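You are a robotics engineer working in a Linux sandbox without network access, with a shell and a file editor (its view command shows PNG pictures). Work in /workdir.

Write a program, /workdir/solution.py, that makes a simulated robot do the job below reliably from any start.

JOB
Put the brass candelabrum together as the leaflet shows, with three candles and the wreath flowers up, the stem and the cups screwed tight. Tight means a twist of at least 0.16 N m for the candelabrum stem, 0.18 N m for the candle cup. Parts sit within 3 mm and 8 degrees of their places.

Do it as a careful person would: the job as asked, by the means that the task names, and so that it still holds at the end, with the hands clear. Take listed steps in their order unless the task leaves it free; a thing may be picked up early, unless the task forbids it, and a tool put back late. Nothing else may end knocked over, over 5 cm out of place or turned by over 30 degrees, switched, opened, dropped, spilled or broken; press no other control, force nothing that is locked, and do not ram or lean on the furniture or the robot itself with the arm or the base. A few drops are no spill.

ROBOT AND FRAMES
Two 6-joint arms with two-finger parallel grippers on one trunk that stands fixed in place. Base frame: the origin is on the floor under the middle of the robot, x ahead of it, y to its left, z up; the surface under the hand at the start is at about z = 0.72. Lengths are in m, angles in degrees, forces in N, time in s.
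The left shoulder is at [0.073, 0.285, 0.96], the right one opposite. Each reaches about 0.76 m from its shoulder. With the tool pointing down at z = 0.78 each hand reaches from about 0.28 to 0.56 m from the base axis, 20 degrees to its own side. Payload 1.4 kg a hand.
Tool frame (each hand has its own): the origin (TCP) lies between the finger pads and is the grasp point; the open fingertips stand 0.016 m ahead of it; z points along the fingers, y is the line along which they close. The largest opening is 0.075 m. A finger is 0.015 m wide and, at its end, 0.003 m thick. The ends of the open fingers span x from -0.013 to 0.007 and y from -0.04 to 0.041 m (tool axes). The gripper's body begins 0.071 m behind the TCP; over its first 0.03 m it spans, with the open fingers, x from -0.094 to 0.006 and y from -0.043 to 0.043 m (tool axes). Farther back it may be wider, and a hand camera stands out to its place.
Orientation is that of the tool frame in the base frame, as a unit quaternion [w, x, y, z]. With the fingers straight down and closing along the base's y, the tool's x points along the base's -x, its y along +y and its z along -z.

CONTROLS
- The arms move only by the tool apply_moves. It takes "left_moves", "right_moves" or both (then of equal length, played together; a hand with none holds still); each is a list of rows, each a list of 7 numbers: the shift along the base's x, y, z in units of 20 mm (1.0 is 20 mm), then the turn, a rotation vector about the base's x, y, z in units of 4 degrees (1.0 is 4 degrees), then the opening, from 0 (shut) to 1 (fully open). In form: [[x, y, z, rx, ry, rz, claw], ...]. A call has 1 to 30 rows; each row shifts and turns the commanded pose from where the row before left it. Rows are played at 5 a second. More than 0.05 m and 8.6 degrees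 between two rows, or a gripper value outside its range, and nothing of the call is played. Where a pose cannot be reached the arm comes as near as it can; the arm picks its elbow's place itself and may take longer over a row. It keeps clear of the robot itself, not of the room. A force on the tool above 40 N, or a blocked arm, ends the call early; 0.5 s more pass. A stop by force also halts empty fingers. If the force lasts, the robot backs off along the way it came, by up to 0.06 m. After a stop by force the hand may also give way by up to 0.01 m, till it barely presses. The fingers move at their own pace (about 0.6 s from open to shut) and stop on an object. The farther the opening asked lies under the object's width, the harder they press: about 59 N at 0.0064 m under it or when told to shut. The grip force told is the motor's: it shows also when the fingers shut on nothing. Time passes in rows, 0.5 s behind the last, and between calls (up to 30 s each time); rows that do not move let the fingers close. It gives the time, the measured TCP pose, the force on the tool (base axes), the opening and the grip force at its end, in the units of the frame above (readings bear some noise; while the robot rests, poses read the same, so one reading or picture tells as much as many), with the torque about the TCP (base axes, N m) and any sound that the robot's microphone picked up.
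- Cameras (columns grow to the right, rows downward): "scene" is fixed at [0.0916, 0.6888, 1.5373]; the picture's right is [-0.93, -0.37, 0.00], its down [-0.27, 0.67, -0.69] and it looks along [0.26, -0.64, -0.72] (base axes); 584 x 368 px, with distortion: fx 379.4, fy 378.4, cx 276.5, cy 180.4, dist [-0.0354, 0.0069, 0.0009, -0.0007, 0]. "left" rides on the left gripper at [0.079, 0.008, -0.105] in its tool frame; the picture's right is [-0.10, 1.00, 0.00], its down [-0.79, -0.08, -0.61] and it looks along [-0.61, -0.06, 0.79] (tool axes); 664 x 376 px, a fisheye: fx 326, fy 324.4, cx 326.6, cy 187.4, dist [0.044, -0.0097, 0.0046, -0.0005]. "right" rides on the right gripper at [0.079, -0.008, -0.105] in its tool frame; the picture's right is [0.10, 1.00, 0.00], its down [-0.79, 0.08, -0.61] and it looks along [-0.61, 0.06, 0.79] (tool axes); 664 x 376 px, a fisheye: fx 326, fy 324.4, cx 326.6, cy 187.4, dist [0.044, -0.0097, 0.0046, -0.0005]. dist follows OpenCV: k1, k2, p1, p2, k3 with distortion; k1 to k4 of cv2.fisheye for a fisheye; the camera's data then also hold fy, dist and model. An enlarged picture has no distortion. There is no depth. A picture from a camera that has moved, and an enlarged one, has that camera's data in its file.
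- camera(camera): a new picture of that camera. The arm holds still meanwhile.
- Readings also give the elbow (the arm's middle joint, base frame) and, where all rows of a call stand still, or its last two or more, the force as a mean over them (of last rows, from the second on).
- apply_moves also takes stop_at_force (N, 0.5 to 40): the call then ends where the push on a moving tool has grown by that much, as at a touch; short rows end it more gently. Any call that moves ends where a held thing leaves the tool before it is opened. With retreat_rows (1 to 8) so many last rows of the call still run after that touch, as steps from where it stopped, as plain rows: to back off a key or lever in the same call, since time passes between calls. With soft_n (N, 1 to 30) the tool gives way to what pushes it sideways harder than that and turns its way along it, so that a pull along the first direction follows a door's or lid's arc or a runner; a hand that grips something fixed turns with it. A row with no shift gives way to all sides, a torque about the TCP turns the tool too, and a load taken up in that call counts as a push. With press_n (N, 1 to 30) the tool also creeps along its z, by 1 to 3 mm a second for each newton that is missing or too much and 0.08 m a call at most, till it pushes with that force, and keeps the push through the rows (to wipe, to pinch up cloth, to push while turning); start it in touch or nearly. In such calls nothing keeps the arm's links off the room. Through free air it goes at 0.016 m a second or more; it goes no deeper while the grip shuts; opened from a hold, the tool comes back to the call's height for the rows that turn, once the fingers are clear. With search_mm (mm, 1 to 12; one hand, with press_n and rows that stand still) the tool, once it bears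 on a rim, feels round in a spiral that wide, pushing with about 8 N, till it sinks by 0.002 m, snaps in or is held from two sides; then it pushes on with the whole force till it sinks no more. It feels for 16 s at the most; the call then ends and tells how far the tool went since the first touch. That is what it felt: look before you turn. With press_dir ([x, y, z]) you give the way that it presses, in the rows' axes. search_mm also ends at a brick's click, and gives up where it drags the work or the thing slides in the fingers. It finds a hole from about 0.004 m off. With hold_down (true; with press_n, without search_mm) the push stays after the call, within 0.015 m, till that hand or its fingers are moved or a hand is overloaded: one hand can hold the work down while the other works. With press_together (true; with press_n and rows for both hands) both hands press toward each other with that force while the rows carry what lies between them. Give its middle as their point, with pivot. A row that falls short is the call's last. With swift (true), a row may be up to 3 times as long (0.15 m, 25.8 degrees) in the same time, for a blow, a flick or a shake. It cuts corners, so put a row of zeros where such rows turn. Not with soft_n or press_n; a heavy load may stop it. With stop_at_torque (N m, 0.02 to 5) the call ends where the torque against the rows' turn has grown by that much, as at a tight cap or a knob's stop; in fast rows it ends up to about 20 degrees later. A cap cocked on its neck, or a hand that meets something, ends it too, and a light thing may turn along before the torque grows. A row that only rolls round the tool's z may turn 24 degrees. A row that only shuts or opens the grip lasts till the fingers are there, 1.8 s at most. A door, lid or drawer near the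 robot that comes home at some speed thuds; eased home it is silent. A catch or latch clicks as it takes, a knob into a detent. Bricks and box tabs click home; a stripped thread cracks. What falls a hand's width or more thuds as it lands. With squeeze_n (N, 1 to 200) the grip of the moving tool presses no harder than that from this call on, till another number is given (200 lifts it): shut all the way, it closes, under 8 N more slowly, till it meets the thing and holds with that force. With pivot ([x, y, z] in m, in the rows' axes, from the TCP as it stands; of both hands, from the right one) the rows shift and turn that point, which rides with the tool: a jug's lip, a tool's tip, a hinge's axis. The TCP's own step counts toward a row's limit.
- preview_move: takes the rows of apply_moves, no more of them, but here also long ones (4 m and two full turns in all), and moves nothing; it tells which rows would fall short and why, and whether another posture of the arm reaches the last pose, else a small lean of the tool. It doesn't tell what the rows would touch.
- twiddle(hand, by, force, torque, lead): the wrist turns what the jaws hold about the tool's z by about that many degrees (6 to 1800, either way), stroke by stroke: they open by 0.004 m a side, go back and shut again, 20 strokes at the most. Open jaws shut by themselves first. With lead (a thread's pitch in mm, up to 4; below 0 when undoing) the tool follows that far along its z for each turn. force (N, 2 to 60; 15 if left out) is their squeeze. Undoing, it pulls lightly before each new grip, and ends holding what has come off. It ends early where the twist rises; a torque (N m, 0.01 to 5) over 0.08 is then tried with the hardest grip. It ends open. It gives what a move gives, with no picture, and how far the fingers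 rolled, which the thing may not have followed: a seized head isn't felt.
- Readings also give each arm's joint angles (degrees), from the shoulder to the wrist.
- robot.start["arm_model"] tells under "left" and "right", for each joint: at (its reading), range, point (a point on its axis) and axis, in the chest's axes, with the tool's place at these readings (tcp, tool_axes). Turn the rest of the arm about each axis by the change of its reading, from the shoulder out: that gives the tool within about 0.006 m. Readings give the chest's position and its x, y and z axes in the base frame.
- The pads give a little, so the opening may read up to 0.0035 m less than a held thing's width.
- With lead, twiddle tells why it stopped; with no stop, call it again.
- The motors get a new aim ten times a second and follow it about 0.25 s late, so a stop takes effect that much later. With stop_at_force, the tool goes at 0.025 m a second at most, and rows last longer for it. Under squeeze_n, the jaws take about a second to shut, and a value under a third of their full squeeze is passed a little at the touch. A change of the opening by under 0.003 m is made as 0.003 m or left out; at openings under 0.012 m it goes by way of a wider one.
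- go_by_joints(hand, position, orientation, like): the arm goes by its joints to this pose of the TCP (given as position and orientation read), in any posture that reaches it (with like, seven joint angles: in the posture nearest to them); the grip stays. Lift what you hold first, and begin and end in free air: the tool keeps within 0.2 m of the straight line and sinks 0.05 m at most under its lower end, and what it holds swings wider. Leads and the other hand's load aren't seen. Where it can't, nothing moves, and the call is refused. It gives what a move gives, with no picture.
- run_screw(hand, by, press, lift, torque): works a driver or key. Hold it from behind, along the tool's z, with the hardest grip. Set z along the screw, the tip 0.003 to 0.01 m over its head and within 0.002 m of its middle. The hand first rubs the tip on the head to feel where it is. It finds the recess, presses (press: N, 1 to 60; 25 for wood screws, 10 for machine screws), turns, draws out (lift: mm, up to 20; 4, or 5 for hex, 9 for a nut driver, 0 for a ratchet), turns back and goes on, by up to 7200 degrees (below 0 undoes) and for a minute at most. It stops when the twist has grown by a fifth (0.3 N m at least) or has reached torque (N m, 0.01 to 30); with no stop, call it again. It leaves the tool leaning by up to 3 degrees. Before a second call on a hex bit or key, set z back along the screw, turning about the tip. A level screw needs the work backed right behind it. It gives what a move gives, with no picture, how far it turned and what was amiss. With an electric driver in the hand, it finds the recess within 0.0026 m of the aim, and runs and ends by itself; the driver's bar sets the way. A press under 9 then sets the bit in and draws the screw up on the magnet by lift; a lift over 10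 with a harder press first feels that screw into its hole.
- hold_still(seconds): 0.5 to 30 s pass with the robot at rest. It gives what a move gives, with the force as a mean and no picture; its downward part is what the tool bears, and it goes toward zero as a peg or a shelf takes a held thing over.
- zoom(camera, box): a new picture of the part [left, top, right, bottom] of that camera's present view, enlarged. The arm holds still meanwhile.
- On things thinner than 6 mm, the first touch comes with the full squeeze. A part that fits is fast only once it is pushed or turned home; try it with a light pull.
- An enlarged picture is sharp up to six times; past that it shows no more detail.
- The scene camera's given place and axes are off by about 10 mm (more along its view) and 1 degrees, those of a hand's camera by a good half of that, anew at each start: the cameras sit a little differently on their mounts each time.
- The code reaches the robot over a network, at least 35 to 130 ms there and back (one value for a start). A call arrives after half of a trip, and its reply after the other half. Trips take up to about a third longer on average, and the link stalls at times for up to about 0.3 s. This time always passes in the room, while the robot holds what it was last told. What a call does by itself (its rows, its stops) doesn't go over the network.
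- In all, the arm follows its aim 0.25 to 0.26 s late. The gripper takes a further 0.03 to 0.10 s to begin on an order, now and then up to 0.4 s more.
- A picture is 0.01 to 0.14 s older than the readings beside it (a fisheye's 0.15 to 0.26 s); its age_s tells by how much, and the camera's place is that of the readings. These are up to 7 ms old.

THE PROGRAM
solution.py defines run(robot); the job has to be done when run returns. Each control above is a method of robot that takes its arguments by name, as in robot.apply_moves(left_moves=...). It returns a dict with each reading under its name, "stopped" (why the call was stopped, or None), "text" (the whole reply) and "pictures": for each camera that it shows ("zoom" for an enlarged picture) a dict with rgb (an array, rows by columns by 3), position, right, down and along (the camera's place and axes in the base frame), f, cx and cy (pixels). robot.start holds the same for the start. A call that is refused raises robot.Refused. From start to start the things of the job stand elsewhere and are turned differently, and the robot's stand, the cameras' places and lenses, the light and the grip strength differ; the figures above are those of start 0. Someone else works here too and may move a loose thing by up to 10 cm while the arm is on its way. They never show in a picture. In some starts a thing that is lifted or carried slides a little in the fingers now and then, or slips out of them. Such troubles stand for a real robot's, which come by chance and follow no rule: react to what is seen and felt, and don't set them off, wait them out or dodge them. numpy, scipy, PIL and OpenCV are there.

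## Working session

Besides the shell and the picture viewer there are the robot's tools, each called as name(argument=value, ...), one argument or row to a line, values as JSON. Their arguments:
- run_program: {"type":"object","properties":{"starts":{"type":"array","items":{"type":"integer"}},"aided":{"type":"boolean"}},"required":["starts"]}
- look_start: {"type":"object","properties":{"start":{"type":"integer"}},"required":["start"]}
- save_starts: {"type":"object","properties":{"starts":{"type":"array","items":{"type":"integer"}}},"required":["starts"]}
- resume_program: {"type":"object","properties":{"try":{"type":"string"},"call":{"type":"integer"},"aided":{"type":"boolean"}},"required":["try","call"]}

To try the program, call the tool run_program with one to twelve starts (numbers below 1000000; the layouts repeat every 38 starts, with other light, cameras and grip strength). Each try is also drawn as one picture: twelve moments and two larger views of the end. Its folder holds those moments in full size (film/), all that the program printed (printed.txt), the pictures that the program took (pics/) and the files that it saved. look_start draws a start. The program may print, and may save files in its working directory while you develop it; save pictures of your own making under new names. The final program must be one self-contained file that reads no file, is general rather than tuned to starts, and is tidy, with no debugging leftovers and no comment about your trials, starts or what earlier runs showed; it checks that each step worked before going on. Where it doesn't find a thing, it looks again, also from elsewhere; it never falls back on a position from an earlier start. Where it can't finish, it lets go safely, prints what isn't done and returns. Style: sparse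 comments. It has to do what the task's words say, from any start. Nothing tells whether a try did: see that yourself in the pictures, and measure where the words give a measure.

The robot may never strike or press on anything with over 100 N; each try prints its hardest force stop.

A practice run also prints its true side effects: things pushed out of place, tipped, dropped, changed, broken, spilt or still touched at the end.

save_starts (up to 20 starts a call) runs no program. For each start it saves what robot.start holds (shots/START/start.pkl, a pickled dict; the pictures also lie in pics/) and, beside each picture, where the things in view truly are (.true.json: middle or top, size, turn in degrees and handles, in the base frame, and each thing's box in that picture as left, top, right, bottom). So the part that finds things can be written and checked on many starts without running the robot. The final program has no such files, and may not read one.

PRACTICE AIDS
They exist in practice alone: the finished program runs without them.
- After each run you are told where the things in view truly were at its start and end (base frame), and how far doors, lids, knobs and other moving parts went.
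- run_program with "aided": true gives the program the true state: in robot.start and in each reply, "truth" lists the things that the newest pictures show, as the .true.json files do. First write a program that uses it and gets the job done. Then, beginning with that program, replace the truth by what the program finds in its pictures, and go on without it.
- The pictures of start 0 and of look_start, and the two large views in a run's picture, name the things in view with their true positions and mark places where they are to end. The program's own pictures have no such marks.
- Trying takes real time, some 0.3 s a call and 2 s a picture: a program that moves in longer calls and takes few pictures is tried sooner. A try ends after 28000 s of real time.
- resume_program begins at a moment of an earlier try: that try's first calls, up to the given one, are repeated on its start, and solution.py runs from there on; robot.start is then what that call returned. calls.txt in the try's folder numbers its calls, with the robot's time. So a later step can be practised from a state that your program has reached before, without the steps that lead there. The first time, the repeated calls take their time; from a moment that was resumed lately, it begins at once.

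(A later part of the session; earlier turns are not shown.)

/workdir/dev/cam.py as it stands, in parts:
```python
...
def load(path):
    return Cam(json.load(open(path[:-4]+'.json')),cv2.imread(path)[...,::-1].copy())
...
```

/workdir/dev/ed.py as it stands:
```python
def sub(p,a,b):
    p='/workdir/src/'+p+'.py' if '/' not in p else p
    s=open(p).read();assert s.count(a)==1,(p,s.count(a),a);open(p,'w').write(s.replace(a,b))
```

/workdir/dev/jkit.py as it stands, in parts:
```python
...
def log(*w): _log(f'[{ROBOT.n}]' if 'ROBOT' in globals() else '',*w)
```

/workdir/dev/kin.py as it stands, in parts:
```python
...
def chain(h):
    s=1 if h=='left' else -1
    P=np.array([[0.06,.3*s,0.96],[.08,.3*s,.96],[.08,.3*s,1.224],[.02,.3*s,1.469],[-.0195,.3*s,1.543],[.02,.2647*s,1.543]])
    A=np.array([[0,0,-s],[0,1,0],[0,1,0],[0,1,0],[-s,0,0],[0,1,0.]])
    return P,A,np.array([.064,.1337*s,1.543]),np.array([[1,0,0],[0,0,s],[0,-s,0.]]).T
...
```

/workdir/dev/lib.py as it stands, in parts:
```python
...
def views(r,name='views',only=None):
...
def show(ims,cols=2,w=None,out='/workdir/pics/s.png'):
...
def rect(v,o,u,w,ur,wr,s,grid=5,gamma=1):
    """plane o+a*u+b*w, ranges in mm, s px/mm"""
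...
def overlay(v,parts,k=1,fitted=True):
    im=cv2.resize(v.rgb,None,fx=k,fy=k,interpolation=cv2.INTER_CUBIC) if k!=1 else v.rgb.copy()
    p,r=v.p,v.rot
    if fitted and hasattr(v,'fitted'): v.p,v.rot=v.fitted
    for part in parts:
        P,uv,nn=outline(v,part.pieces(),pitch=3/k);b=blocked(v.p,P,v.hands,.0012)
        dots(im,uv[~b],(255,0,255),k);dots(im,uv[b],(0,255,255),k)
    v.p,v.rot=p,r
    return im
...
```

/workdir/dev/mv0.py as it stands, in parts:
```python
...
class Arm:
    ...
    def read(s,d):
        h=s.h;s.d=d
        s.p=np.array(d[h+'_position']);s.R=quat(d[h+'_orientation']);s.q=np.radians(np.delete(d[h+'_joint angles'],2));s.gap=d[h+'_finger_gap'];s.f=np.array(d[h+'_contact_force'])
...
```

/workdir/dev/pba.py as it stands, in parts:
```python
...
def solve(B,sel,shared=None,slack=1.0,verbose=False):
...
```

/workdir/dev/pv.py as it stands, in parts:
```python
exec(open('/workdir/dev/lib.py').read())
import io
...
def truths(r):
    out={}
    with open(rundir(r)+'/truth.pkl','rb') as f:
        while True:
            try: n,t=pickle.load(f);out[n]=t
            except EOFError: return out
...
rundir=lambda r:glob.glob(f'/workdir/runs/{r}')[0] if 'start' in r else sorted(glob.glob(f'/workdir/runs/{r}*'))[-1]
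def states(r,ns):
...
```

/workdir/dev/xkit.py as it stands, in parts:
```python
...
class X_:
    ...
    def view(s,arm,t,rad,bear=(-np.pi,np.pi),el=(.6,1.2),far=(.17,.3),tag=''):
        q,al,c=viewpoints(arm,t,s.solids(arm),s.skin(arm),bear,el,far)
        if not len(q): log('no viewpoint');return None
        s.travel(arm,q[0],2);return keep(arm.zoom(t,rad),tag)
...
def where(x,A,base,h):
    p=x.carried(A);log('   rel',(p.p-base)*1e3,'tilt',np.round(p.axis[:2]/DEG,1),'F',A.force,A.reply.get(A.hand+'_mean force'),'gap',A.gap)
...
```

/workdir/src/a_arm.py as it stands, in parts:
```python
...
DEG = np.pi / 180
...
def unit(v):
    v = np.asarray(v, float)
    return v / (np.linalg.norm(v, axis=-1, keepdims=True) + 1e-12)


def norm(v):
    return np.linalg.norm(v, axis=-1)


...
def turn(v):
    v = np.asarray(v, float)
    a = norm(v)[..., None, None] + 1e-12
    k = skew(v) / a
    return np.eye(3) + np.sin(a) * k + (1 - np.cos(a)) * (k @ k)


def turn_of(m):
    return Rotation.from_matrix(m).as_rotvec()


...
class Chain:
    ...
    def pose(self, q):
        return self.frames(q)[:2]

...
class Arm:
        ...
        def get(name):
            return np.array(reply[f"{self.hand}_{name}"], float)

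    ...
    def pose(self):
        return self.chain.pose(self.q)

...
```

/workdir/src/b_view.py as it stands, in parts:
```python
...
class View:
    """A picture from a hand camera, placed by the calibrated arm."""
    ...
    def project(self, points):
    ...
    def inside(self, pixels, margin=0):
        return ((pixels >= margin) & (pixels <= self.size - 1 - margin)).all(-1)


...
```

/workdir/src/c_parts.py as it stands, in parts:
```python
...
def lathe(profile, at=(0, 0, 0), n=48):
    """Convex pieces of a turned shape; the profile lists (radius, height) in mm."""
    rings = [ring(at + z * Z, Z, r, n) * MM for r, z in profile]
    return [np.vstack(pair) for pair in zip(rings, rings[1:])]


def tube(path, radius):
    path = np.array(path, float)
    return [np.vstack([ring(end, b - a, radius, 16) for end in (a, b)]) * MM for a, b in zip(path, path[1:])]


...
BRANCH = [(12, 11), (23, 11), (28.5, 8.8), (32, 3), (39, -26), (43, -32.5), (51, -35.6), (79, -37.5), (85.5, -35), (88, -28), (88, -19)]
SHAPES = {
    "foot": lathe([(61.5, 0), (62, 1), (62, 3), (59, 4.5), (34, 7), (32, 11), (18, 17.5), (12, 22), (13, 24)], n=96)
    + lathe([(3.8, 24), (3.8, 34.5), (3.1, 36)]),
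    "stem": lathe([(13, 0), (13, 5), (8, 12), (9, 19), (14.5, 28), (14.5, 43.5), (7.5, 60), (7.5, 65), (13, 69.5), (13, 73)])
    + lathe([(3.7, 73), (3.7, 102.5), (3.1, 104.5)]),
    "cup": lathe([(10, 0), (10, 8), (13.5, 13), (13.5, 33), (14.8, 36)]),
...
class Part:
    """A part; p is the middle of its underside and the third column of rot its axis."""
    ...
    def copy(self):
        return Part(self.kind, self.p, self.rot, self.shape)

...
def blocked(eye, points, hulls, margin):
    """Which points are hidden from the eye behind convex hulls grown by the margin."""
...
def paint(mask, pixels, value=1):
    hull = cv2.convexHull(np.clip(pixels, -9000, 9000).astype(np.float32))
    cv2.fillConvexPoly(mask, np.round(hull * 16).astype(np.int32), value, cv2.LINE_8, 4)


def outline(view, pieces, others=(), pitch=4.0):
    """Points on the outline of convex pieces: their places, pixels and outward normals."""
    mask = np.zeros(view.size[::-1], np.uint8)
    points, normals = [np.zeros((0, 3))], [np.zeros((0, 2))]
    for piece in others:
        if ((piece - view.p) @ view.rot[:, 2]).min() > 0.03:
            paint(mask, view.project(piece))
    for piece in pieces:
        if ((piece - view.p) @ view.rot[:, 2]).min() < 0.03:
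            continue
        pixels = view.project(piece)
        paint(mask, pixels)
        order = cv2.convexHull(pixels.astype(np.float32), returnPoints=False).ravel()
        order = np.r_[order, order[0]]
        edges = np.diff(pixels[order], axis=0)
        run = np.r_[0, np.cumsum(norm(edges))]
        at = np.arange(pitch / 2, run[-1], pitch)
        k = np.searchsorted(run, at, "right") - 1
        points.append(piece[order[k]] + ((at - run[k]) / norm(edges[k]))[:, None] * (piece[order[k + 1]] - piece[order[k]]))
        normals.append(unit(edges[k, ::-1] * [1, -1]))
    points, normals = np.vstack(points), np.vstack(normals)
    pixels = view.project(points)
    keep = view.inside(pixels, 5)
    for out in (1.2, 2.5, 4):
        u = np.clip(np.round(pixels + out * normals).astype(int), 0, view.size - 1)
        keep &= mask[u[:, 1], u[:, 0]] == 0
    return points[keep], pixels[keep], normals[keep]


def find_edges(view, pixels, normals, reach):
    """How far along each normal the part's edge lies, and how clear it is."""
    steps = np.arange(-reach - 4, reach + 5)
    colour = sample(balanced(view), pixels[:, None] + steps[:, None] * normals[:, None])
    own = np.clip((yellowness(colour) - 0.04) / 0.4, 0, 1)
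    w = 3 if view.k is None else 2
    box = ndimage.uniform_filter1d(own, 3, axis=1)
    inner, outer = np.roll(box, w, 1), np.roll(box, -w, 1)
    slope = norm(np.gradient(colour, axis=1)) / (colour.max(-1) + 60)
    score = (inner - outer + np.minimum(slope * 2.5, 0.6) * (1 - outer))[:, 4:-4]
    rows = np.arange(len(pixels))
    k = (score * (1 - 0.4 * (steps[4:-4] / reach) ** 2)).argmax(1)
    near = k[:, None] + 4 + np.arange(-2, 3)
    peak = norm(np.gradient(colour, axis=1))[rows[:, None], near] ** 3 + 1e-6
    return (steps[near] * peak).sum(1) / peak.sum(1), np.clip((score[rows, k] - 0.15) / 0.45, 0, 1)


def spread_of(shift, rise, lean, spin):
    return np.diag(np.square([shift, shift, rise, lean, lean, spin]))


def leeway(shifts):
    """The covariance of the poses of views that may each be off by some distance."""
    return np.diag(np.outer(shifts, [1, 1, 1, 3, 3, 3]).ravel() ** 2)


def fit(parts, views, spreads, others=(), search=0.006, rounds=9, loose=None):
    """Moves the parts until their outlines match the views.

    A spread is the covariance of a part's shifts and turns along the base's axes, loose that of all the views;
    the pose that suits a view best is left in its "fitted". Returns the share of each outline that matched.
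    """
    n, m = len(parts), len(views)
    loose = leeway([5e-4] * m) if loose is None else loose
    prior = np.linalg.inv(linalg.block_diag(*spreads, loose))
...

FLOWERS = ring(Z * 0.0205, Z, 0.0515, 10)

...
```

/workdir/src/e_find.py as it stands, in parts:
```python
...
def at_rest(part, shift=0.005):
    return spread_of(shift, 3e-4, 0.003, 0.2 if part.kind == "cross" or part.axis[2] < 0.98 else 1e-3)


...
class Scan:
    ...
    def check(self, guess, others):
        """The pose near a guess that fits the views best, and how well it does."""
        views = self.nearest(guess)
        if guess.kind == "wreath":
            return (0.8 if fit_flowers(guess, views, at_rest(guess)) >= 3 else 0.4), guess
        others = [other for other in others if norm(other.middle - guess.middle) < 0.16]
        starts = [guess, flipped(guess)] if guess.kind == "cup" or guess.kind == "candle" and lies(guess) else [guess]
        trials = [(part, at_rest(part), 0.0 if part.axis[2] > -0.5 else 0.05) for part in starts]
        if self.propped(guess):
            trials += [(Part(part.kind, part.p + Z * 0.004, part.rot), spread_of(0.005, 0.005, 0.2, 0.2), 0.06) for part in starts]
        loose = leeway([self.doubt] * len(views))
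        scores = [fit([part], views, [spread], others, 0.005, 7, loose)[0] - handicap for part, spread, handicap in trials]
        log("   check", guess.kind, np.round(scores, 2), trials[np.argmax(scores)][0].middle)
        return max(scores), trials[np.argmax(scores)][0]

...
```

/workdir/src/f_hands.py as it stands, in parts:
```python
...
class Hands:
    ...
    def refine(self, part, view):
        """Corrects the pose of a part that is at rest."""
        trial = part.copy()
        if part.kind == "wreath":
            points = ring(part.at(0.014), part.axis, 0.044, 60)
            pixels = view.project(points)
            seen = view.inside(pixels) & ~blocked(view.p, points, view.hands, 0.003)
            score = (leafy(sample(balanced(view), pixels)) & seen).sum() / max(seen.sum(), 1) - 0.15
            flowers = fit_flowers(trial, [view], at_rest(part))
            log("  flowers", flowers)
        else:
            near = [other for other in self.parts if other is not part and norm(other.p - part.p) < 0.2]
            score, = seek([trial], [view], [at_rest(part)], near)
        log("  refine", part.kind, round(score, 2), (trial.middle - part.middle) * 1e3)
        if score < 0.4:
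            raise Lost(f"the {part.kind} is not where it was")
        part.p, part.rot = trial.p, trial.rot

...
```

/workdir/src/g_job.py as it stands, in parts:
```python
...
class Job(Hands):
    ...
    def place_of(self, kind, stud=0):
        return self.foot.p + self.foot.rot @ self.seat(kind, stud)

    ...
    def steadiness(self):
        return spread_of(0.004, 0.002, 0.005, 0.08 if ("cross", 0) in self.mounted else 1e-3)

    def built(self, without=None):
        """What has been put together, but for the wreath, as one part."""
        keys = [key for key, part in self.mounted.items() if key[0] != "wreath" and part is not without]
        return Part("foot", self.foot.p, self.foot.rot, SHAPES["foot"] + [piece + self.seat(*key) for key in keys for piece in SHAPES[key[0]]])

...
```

```bash
cd /workdir && cp -r src dev/src_050 && python3 - <<'E'
s=open('src/c_parts.py').read()
a=s.index('def outline(');b=s.index('def find_edges(')
s=s[:a]+'''def outline(view, pieces, others=(), pitch=4.0):
    """Points on the outline of convex pieces: their places, pixels, outward normals and pieces."""
    mask = np.zeros(view.size[::-1], np.uint8)
    every = [*pieces, *others]
    first = np.cumsum([0] + [len(piece) for piece in every])
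    corners = np.vstack(every)
    flat = view.project(corners)
    shown = np.minimum.reduceat((corners - view.p) @ view.rot[:, 2], first[:-1]) > 0.03
    shown &= ((np.maximum.reduceat(flat, first[:-1]) > 0) & (np.minimum.reduceat(flat, first[:-1]) < view.size)).all(1)
    found = [np.zeros((0, 6))]
    for i in np.flatnonzero(shown):
        pixels = flat[first[i]:first[i + 1]]
        paint(mask, pixels)
        if i < len(pieces):
            order = cv2.convexHull(pixels.astype(np.float32), returnPoints=False).ravel()
            order = np.r_[order, order[0]]
            edges, rim = np.diff(pixels[order], axis=0), every[i][order]
            run = np.r_[0, np.cumsum(norm(edges))]
            at = np.arange(pitch / 2, run[-1], pitch)
            k = np.searchsorted(run, at, "right") - 1
            points = rim[k] + ((at - run[k]) / norm(edges[k]))[:, None] * (rim[k + 1] - rim[k])
            found.append(np.c_[points, unit(edges[k, ::-1] * [1, -1]), np.full(len(k), i)])
    found = np.vstack(found)
    pixels, normals = view.project(found[:, :3]), found[:, 3:5]
    free = view.inside(pixels, 5)
    for out in (1.2, 2.5, 4):
        u = np.clip(np.round(pixels + out * normals).astype(int), 0, view.size - 1)
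        free &= mask[u[:, 1], u[:, 0]] == 0
    return found[free, :3], pixels[free], normals[free], found[free, 5].astype(int)


'''+s[b:]
a=s.index('def fit(');b=s.index('FLOWERS = ')
s=s[:a]+'''Match = collections.namedtuple("Match", "shares covariance surprise")


def fit(parts, views, spreads, others=(), search=0.006, rounds=9, loose=None, start=0.0):
    """Moves the parts until their outlines match the views.

    The spreads are the covariances of the parts' shifts and turns along the base's axes, loose that of the views;
    the pose that suits a view best is left in its "fitted". Returns the share of each outline that matched,
    the covariance that the well matched views leave, and how unlikely the whole move is.
    """
    n, m = len(parts), len(views)
    loose = leeway([5e-4] * m) if loose is None else loose
    prior = np.linalg.inv(linalg.block_diag(*spreads, loose))
    x = np.r_[np.zeros(6 * n) + start, np.zeros(6 * m)]
    homes = [(k.p, k.rot) for k in (*parts, *views)]
    pivots = [part.middle for part in parts] + [v.p for v in views]
    owners = np.repeat(np.arange(n), [len(part.shape) for part in parts])
    fixed = [piece for other in others for piece in other.pieces()]

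    def move():
        for k, thing in enumerate((*parts, *views)):
            spin = turn(x[6 * k + 3:6 * k + 6])
            thing.p, thing.rot = pivots[k] + x[6 * k:6 * k + 3] + spin @ (homes[k][0] - pivots[k]), spin @ homes[k][1]

    for it in range(rounds):
        move()
        rows, matched, total, known = [np.zeros((0, len(x) + 4))], np.zeros(n), np.zeros(n), prior.copy()
        pieces = [piece for part in parts for piece in part.pieces()]
        for j, v in enumerate(views):
            *rim, source = outline(v, pieces, fixed, 4.0 if v.k is None else 2.5)
            owner = np.where(blocked(v.p, rim[0], v.hands, 0.0012) | (norm(rim[0] - v.p) > 0.6), n, owners[source])
            for i in np.flatnonzero(np.bincount(owner, minlength=n)[:n] >= 6):
                points, pixels, normals = (a[owner == i] for a in rim)
                pull = np.stack([((v.project(points + 1e-4 * e) - pixels) * normals).sum(1) / 1e-4 for e in np.eye(3)], 1)
                per_metre = np.median(norm(pull))
                reach, noise = int(np.clip(search * 0.62 ** it * per_metre, 3, 60)), 0.5 + per_metre * 1e-4
                shift, clear = find_edges(v, pixels, normals, reach)
                jac = np.zeros((len(points), len(x)))
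                for k, sign in ((i, 1), (n + j, -1)):
                    jac[:, 6 * k:6 * k + 6] = sign * np.c_[pull, np.cross(points - pivots[k] - x[6 * k:6 * k + 3], pull)]
                rows.append(np.c_[jac, shift, clear, np.full((len(points), 2), [noise, reach])])
                good = (np.abs(shift) < 1.6 * noise) & (clear > 0.15)
                matched[i], total[i] = matched[i] + good.sum(), total[i] + len(good)
                if it == rounds - 1 and good.mean() > 0.45:
                    known += jac[good].T @ jac[good] / (noise * 6) ** 2
        rows = np.vstack(rows)
        jac, (shift, clear, noise, reach) = rows[:, :-4], rows[:, -4:].T
        step = np.zeros(len(x))
        for scale in (0.6, 0.3, 0.15):
            weight = clear / (1 + ((shift - jac @ step) / np.maximum(noise, scale * reach)) ** 2) / (noise * 2.5) ** 2
            step = np.linalg.solve(jac.T * weight @ jac + prior, jac.T @ (weight * shift) - prior @ x)
        x += step
    move()
    for v, (p, rot) in zip(views, homes[n:]):
        v.fitted, v.p, v.rot = (v.p, v.rot), p, rot
    return Match(matched / np.maximum(total, 25), np.linalg.inv(known), np.sqrt(x @ prior @ x))


def seek(parts, views, spreads, others=(), loose=None, needed=1):
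    """Like fit, but starts anew from farther off while one of the first parts matches poorly."""
    rng, spread = np.random.default_rng(0), linalg.block_diag(*spreads)
    best = None
    for attempt in range(10):
        trials = [part.copy() for part in parts]
        start = 2 * rng.multivariate_normal(np.zeros(len(spread)), spread) * (attempt > 1)
        match = fit(trials, views, spreads, others, 0.01 if attempt else 0.005, loose=loose, start=start)
        merit = match.shares[:needed].sum() - 0.012 * match.surprise
        if best is None or merit > best[0] + 0.04:
            best = merit, match, trials
        if best[1].shares[:needed].min() > 0.6:
            break
    for part, found in zip(parts, best[2]):
        part.p, part.rot = found.p, found.rot
    return best[1]


'''+s[b:]
open('src/c_parts.py','w').write(s)
exec(open('dev/ed.py').read())
sub('e_find',"fit([part], views, [spread], others, 0.005, 7, loose)[0] - handicap","fit([part], views, [spread], others, 0.005, 7, loose).shares[0] - handicap")
sub('f_hands',"score, = seek([trial], [view], [at_rest(part)], near)","score, = seek([trial], [view], [at_rest(part)], near).shares")
sub('/workdir/dev/lib.py',"P,uv,nn=outline","P,uv,nn,_=outline")
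E
cat > dev/t43.py <<'E'
exec(open('/workdir/dev/pv.py').read().split("if __name__")[0])
import time
r='051_start3';V=views(r);S=states(r,[286]);j=S[286]
arm=j.arms[0];others=[o for o in j.parts if o.kind=='wreath']
vs=[v for v in V if v.call==287];b,p=j.built(),arm.part.copy();t=time.time()
m=fit([p,b],vs,[spread_of(.003,.003,.05,1e-3),j.steadiness()],others,loose=leeway([1e-5,2e-3]));print(m.shares,m.surprise,(b.p-j.foot.p)*1e3,time.time()-t)
A=[v for v in V if v.tag=='crossall'];b=j.built()
tr=Part('foot',b.p,b.rot,SHAPES['foot']+[q+Z*.024 for q in SHAPES['stem']]);cr=Part('cross',j.place_of('cross'),b.rot)
m=fit([tr,cr],A,[j.steadiness(),spread_of(.002,.002,.03,.05)],others,loose=leeway([1.5e-3]*len(A)));print(m.shares,(cr.p-tr.p)@tr.rot*1e3,turn_of(cr.rot@tr.rot.T)/DEG,tr.axis)
ims=[]
for v in (A[13],A[12],A[2]):
    v.p,v.rot=v.fitted;w=View.__new__(View);w.__dict__.update(v.__dict__);w.rgb=overlay(v,[tr,cr],3);w.f=v.f*3;w.centre=(v.centre+.5)*3-.5
    ims.append(rect(w,cr.p,cr.rot[:,0],cr.axis,(-105,105),(-60,36),8,100))
show(ims,1)
E
python3 dev/t43.py
```

```text
[0.7345 0.5973] 4.083619992093663 [-1.2071 -3.281   0.0693] 0.3072333335876465
[0.7224 0.678 ] [-0.3124 -0.0747 97.25  ] [ 0.1059 -0.2071 -0.2177] [0.0101 0.0001 0.9999]
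```

View /workdir/pics/s.png

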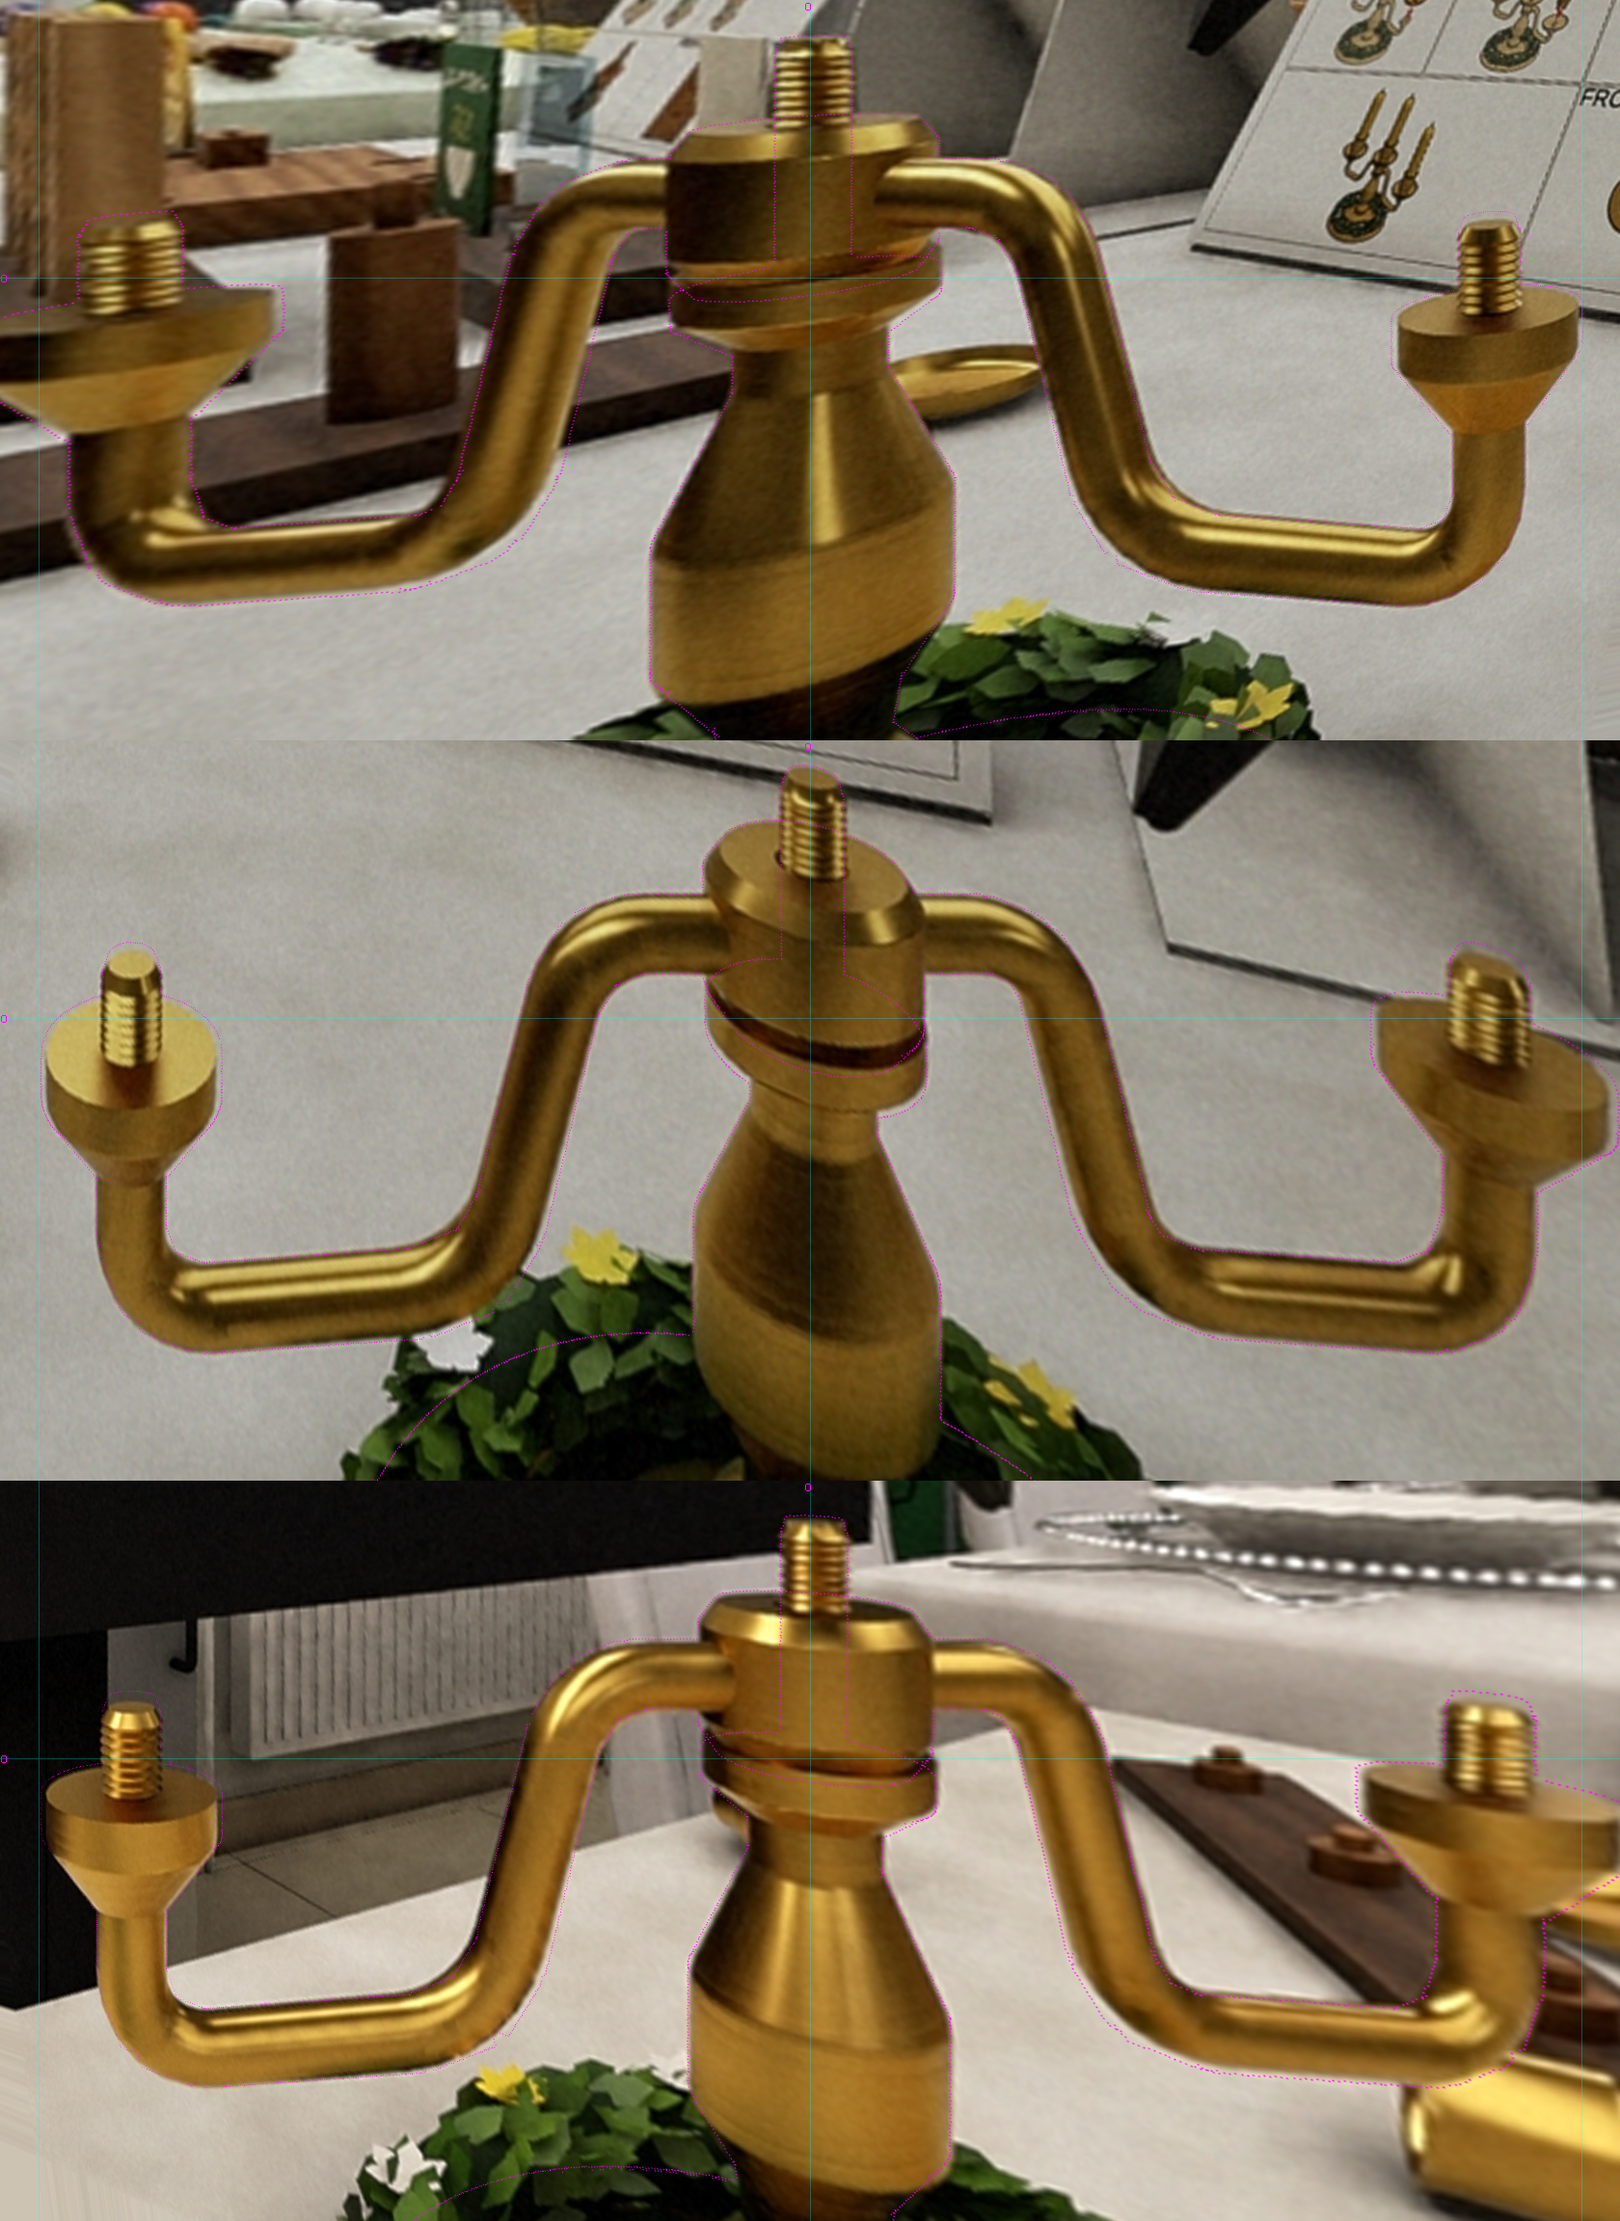

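```bash
cd /workdir && cat dev/lay.py | head -20; python3 - <<'E'
import glob,json,collections
d=collections.defaultdict(collections.Counter)
for f in glob.glob('/workdir/shots/*/pics/*.true.json'):
    j=json.load(open(f));j=j if isinstance(j,list) else j.get('things',j)
    for t in j:
        if t['name'] in('cross arm','drip pan','candle cup','candelabrum stem','candelabrum foot','table candle','box wreath','drip pan board','candle block','branch stand'): d[t['name']][tuple(t['size'])]+=1
for k,v in d.items(): print(k,v.most_common(6))
E
cat > dev/shape.py <<'E'
import inspect
_s=open('/workdir/src/c_parts.py').read();_s=_s[_s.index('def outline('):_s.index('def find_edges(')]
exec(_s.replace('def outline(','def outline2(').replace('np.zeros((0, 6))','np.zeros((0, 9))').replace('np.full(len(k), i)]','np.full(len(k), i),first[i]+order[k],first[i]+order[k+1],(at - run[k]) / norm(edges[k])]').replace('found[free, 5].astype(int)','found[free, 5].astype(int),found[free,6:]'))
def refine_shape(make,theta,sig,scenes,its=5):
    """make(theta)->dict name->pieces; scenes: (parts with .name, views, spreads, others)"""
    t0=theta.copy()
    for it in range(its):
        sh=make(theta);D=[make(theta+.01*e) for e in np.eye(len(theta))]
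        dv={k:np.stack([(np.vstack(d[k])-np.vstack(sh[k]))/.01 for d in D],-1) for k in sh}
        H=np.diag(sig**-2.);g=-H@(theta-t0);al=[]
        for parts,vs,spreads,others in scenes:
            for p in parts: p.shape=sh[p.name]
            L=leeway([2e-3]*len(vs));m=fit(parts,vs,spreads,others,.002,5,L);n=len(parts)
            dV=np.concatenate([dv[p.name] for p in parts]);owners=np.repeat(np.arange(n),[len(p.shape) for p in parts]);J=[];R=[];W=[]
            for k,v in enumerate(vs):
                home=v.p,v.rot;v.p,v.rot=v.fitted
                P,uv,nn,src,e=outline2(v,[q for p in parts for q in p.pieces()],[q for o in others for q in o.pieces()],3)
                ok=~blocked(v.p,P,v.hands,.002);P,uv,nn,src,e=(a[ok] for a in(P,uv,nn,src,e))
                if len(P)>6:
                    pull=np.stack([((v.project(P+1e-4*a)-uv)*nn).sum(1)/1e-4 for a in np.eye(3)],1);pm=norm(pull)
                    s,c=find_edges(v,uv,nn,int(max(3,np.median(pm)*(.0015 if it<3 else .0007))))
                    d=dV[e[:,0].astype(int)]*(1-e[:,2])[:,None,None]+dV[e[:,1].astype(int)]*e[:,2][:,None,None]
                    j=np.zeros((len(P),6*(n+len(vs))))
                    for i,p in enumerate(parts):
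                        o=owners[src]==i;j[o,6*i:6*i+6]=np.c_[pull,np.cross(P-p.middle,pull)][o]
                    j[:,6*(n+k):6*(n+k)+6]=-np.c_[pull,np.cross(P-v.p,pull)];no=.5+pm*1e-4
                    J.append(np.c_[np.einsum('ni,nip->np',pull,d),j]);R.append(s);W.append(c/(1+(s/no/(3 if it<3 else 1.2))**2)/(no*2.5)**2);al.append((s/pm*1e3)[c>.3])
                v.p,v.rot=home
            J,R,W=np.vstack(J),np.concatenate(R),np.concatenate(W);A=J.T*W@J;b=J.T@(W*R);q=len(theta)
            B=np.linalg.inv(A[q:,q:]+np.linalg.inv(linalg.block_diag(*spreads,L)))
            H=H+A[:q,:q]-A[:q,q:]@B@A[q:,:q];g=g+b[:q]
            if it in(0,its-1): print(np.round(m.shares,2),end=' ')
        theta=theta+np.linalg.solve(H,g);al=np.concatenate(al);print('it',it,'median abs mm',np.median(abs(al)).round(3))
    return theta,np.sqrt(np.diag(np.linalg.inv(H)))
E
cat > dev/t44.py <<'E'
exec(open('/workdir/dev/pv.py').read().split("if __name__")[0]);exec(open('/workdir/dev/shape.py').read())
r='051_start3';V=views(r);j=states(r,[286])[286];others=[o for o in j.parts if o.kind in('wreath','cup','pan') and o is not j.arms[0].part]
A=[v for v in V if v.tag=='crossall']
G=dict(stem=[(13, 0), (13, 5), (8, 12), (9, 19), (14.5, 28), (14.5, 43.5), (7.5, 60), (7.5, 65), (13, 69.5), (13, 73)],stud=[(3.7, 73), (3.7, 102.5), (3.1, 104.5)],
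 hub=[(11, 0), (13, 3), (13, 17), (11, 20)],br=BRANCH,bowl=[(5, -19), (11.7, -9.5), (11.7, -4)],os=[(3.8, -4), (3.8, 5), (3.1, 7)],misc=[(4.5,88)])
th=np.concatenate([np.ravel(v) for v in G.values()]).astype(float)
def split(t):
    o={};k=0
    for n,v in G.items(): o[n]=t[k:k+2*len(v)].reshape(-1,2);k+=2*len(v)
    return o
def make(t):
    o=split(t);r,sp=o['misc'][0]
    return dict(trunk=SHAPES['foot']+[q+Z*.024 for q in lathe(o['stem'])+lathe(o['stud'])],cross=lathe(o['hub'])+[p for s in(1,-1) for p in tube([(s*x,0,z) for x,z in o['br']],r)+lathe(o['bowl'],s*sp*X)+lathe(o['os'],s*sp*X)])
sig=np.full(len(th),.7);o=split(sig);o['stem'][[0,-1],1]=.01;o['hub'][[0,-1],1]=.01;o['stud'][0,1]=.01;o['br'][0,0]=.01
tr=Part('foot',j.foot.p,j.foot.rot);cr=Part('cross',j.place_of('cross'),j.foot.rot);tr.name='trunk';cr.name='cross'
th,sd=refine_shape(make,th,sig,[([tr,cr],A,[j.steadiness(),spread_of(.002,.002,.03,.05)],others)],6)
for n,v in split(th).items(): print(n,[tuple(a) for a in np.round(v,1).tolist()]);print('   sd',np.round(split(sd)[n].ravel(),1))
print((cr.p-tr.p)@tr.rot*1e3,tr.p,tr.axis)
E
time python3 dev/t44.py
```

```text
import json,pickle,numpy as np
def truth(s):
    out=[]
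    for c in ['scene','left','right']:
        for t in json.load(open(f'/workdir/shots/{s}/pics/000_{c}.true.json'))['things']:
            if not any(o['name']==t['name'] and np.allclose(o['centre'],t['centre'],atol=2e-3) for o in out): out.append(t)
    return out
if __name__=='__main__':
  for s in range(40):
    T=truth(s)
    d=pickle.load(open(f'/workdir/shots/{s}/start.pkl','rb'))
    print('==',s,'scene',d['pictures']['scene']['position'],d['pictures']['scene']['rgb'].shape,round(d['pictures']['scene']['f']), 'L',d['left_position'],'R',d['right_position'])
    if s<6:
      for t in sorted(T,key=lambda t:t['name']):
        print('   ',t['name'],t['centre'],t['size'],t['yaw'],t['tilt'],t['foot_top_z'],{k:v for k,v in t.items() if k not in ('name','centre','size','yaw','tilt','foot_top_z','box')})
candelabrum foot [((0.124, 0.124, 0.036), 120)]
box wreath [((0.12, 0.12, 0.021), 120)]
cross arm [((0.198, 0.026, 0.062), 120)]
drip pan [((0.054, 0.051, 0.012), 360)]
table candle [((0.022, 0.022, 0.115), 360)]
candelabrum stem [((0.029, 0.029, 0.104), 120)]
candle cup [((0.029, 0.029, 0.036), 360)]
drip pan board [((0.23, 0.05, 0.022), 108)]
candle block [((0.21, 0.05, 0.026), 102)]
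branch stand [((0.08, 0.14, 0.078), 54)]
[0.72 0.71] it 0 median abs mm 0.256
it 1 median abs mm 0.172
it 2 median abs mm 0.179
it 3 median abs mm 0.175
it 4 median abs mm 0.145
[0.75 0.95] it 5 median abs mm 0.119
stem [(13.0, 0.0), (13.0, 5.0), (8.0, 12.0), (9.0, 19.0), (14.5, 27.5), (14.4, 43.0), (7.5, 59.8), (7.4, 65.8), (12.8, 69.8), (12.9, 73.0)]
   sd [0.7 0.  0.7 0.7 0.7 0.7 0.7 0.7 0.2 0.4 0.2 0.3 0.3 0.4 0.4 0.3 0.2 0.2 0.2 0. ]
stud [(3.7, 73.0), (3.6, 102.5), (3.1, 103.8)]
   sd [0.6 0.  0.2 0.3 0.4 0.2]
hub [(11.0, -0.0), (12.9, 2.3), (13.0, 16.8), (10.8, 20.0)]
   sd [0.7 0.  0.2 0.4 0.2 0.2 0.3 0. ]
br [(12.0, 11.0), (22.9, 10.8), (28.6, 8.3), (32.1, 3.2), (39.6, -25.0), (43.3, -31.1), (50.8, -35.0), (79.0, -37.4), (85.4, -34.9), (88.1, -28.8), (88.0, -19.0)]
   sd [0.  0.2 0.1 0.1 0.1 0.1 0.1 0.2 0.1 0.2 0.2 0.2 0.1 0.1 0.1 0.1 0.2 0.2 0.2 0.2 0.2 0.7]
bowl [(4.7, -18.5), (10.9, -10.1), (11.1, -4.1)]
   sd [0.6 0.4 0.1 0.2 0.1 0.1]
os [(3.7, -4.0), (3.9, 5.4), (3.0, 6.9)]
   sd [0.3 0.7 0.2 0.2 0.3 0.2]
misc [(4.4, 88.0)]
   sd [0.  0.1]
[-0.2886 -0.2497 96.9174] [0.3788 0.0194 0.7211] [0.0154 0.0002 0.9999]
real	0m14.556s
user	0m19.908s
sys	0m0.284s
```

```bash
cd /workdir && cat > dev/t45.py <<'E'
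exec(open('/workdir/dev/pv.py').read().split("if __name__")[0])
import re
out=[]
for r in [f'050_start{s}' for s in range(12)]+['051_start3']:
    T=truths(r);L=open(rundir(r)+'/log.txt').read().splitlines();P=[]
    for i,l in enumerate(L):
        if 'pick pan' in l:
            m=re.match(r'\[(\d+)\]\s+gap (\S+) (\S+)',L[i+1]);piv=[]
            for k in L[i+2:]:
                if 'sits' in k or 'setback' in k or 'plan' in k: break
                if 'measure pan' in k: piv.append(float(re.findall(r'\[([^\]]*)\]',k)[2].split()[1]))
            P.append((int(m[1]),float(m[2]),float(m[3]),piv))
    S=states(r,[p[0] for p in P])
    for n,gap,f,piv in P:
        j=S[n];arm=next((a for a in j.arms if a.part),None)
        if not arm: continue
        t=[x for x in T[max(k for k in T if k<=n)] if x['name']=='drip pan']
        if not t: continue
        t=min(t,key=lambda x:norm(np.array(x['centre'])-arm.p));y=arm.chain.pose(arm.q)[1][:,1]
        out.append(((t['yaw']-np.arctan2(y[1],y[0])/DEG+18)%36-18,gap*1e3,f,t['tilt'],r[-2:],n,piv))
for o in sorted(out): print('%.0f %.1f %.0f'%o[:3],*o[3:])
E
python3 dev/t45.py
```

```text
-18 50.7 16 0 t5 482 [-6.0, 9.2, -0.9, -0.6, -13.9]
-16 51.7 16 0 t7 308 [0.5, 0.6, 0.1]
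-16 50.7 16 0 t5 695 [3.3, -1.0, 1.3]
-14 51.5 17 0 t9 566 [2.4, -3.8, -4.4, 0.2, 5.4, 5.4]
-14 50.6 19 0 11 81 []
-14 50.1 20 5 t2 442 [1.7, -0.1, 1.0]
-14 51.4 17 0 t6 381 [0.1, 3.3, -1.6]
-12 52.4 16 0 t5 575 [1.8, 0.4, 0.9]
-12 51.9 17 0 t4 581 [3.9, -17.8, -11.2, 4.9]
-12 50.3 16 180 t8 593 []
-12 50.7 16 41 t5 320 [-16.6, -30.0]
-11 50.8 16 0 11 441 [1.0, -0.3]
-11 52.0 18 0 t8 358 [-1.2, -1.5, 23.3, -7.9]
-11 52.1 17 0 t3 602 [0.5, -19.7, -8.2, -1.6, -0.8, 0.1]
-10 51.7 16 0 11 94 []
-10 52.2 16 0 10 220 [-0.0, 2.3, 17.0, 42.1]
-10 52.0 17 0 t2 379 [1.7, 2.3, -0.1, 0.1, 1.5, -0.4, 0.3, -1.6, 1.3, -0.6]
-9 52.4 19 0 t6 239 [2.0, -22.5]
-8 52.4 16 0 t3 80 []
-6 51.8 16 0 t3 337 [-0.2]
-6 52.9 16 42 t5 622 [1.4, -3.6, -16.5]
-6 52.6 17 0 t5 599 [-0.4, -7.3, -25.3]
-5 52.6 19 0 t2 252 [-0.8, 2.4, 2.7, 14.3, 14.3]
-5 52.9 16 0 t5 385 [-3.1, -5.1, -1.6, -5.7, 9.0]
-3 52.8 17 0 t4 556 [3.5, 1.5, 0.4]
-3 52.9 17 0 t0 83 []
-3 52.8 20 0 t6 469 [0.1, -0.4, 1.7]
-3 52.4 54 0 t3 280 [0.8]
-2 53.1 16 0 t9 405 [1.6, -4.9, 0.0, -0.1, -2.6, 0.5, -2.0, -1.6, 3.2, -3.9, -1.3, 0.7, -0.6]
-2 52.9 16 0 t3 243 [1.9, -10.7]
-1 52.6 18 0 t2 346 [5.1, -3.2, 3.3]
1 52.8 16 0 t7 331 [2.5, -2.3, 15.8]
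2 52.9 16 0 t3 654 [-0.7, 1.6, -3.1, -21.4, 11.8]
2 52.8 17 0 11 335 [-1.4, 3.7, -4.2]
2 53.0 19 0 11 358 [1.3, -1.5, -19.5, -12.8]
2 52.9 16 0 t9 667 [0.4, 0.3, -0.4, 24.3]
3 52.9 16 4 t3 428 [-3.8, -0.8, 13.3]
4 52.6 17 0 t5 297 [3.0, -6.5, 5.4]
4 52.9 17 0 10 81 []
5 52.4 16 0 t7 96 []
5 52.7 16 0 t8 203 []
5 52.6 16 0 t8 272 [-1.1, -2.1, -2.4]
5 52.4 16 0 t7 419 [1.5, -9.8, -25.8]
6 52.5 17 0 t8 454 [-0.1, 6.0]
7 52.2 18 0 t6 82 []
8 51.5 17 20 t6 492 [-2.3, 1.1, 0.6]
10 52.2 16 0 t4 671 [2.1, -1.8, 3.0]
10 51.6 17 22 t4 96 []
10 51.7 16 0 t9 719 [1.0, 8.7, -7.2]
11 50.4 17 38 t9 696 [-0.1, -0.1, 0.2]
11 51.7 16 0 t7 82 []
14 50.8 21 0 t2 67 []
15 51.8 16 4 t3 451 [-0.5, 20.6]
15 51.1 16 0 10 320 [1.2]
16 50.4 18 8 t8 522 [-4.1, -2.3, -0.4, 1.0, 0.4, -1.6]
17 50.7 16 0 t3 373 [0.1, -8.7, 10.1, -1.9, -10.0, -1.0, 3.0]
```

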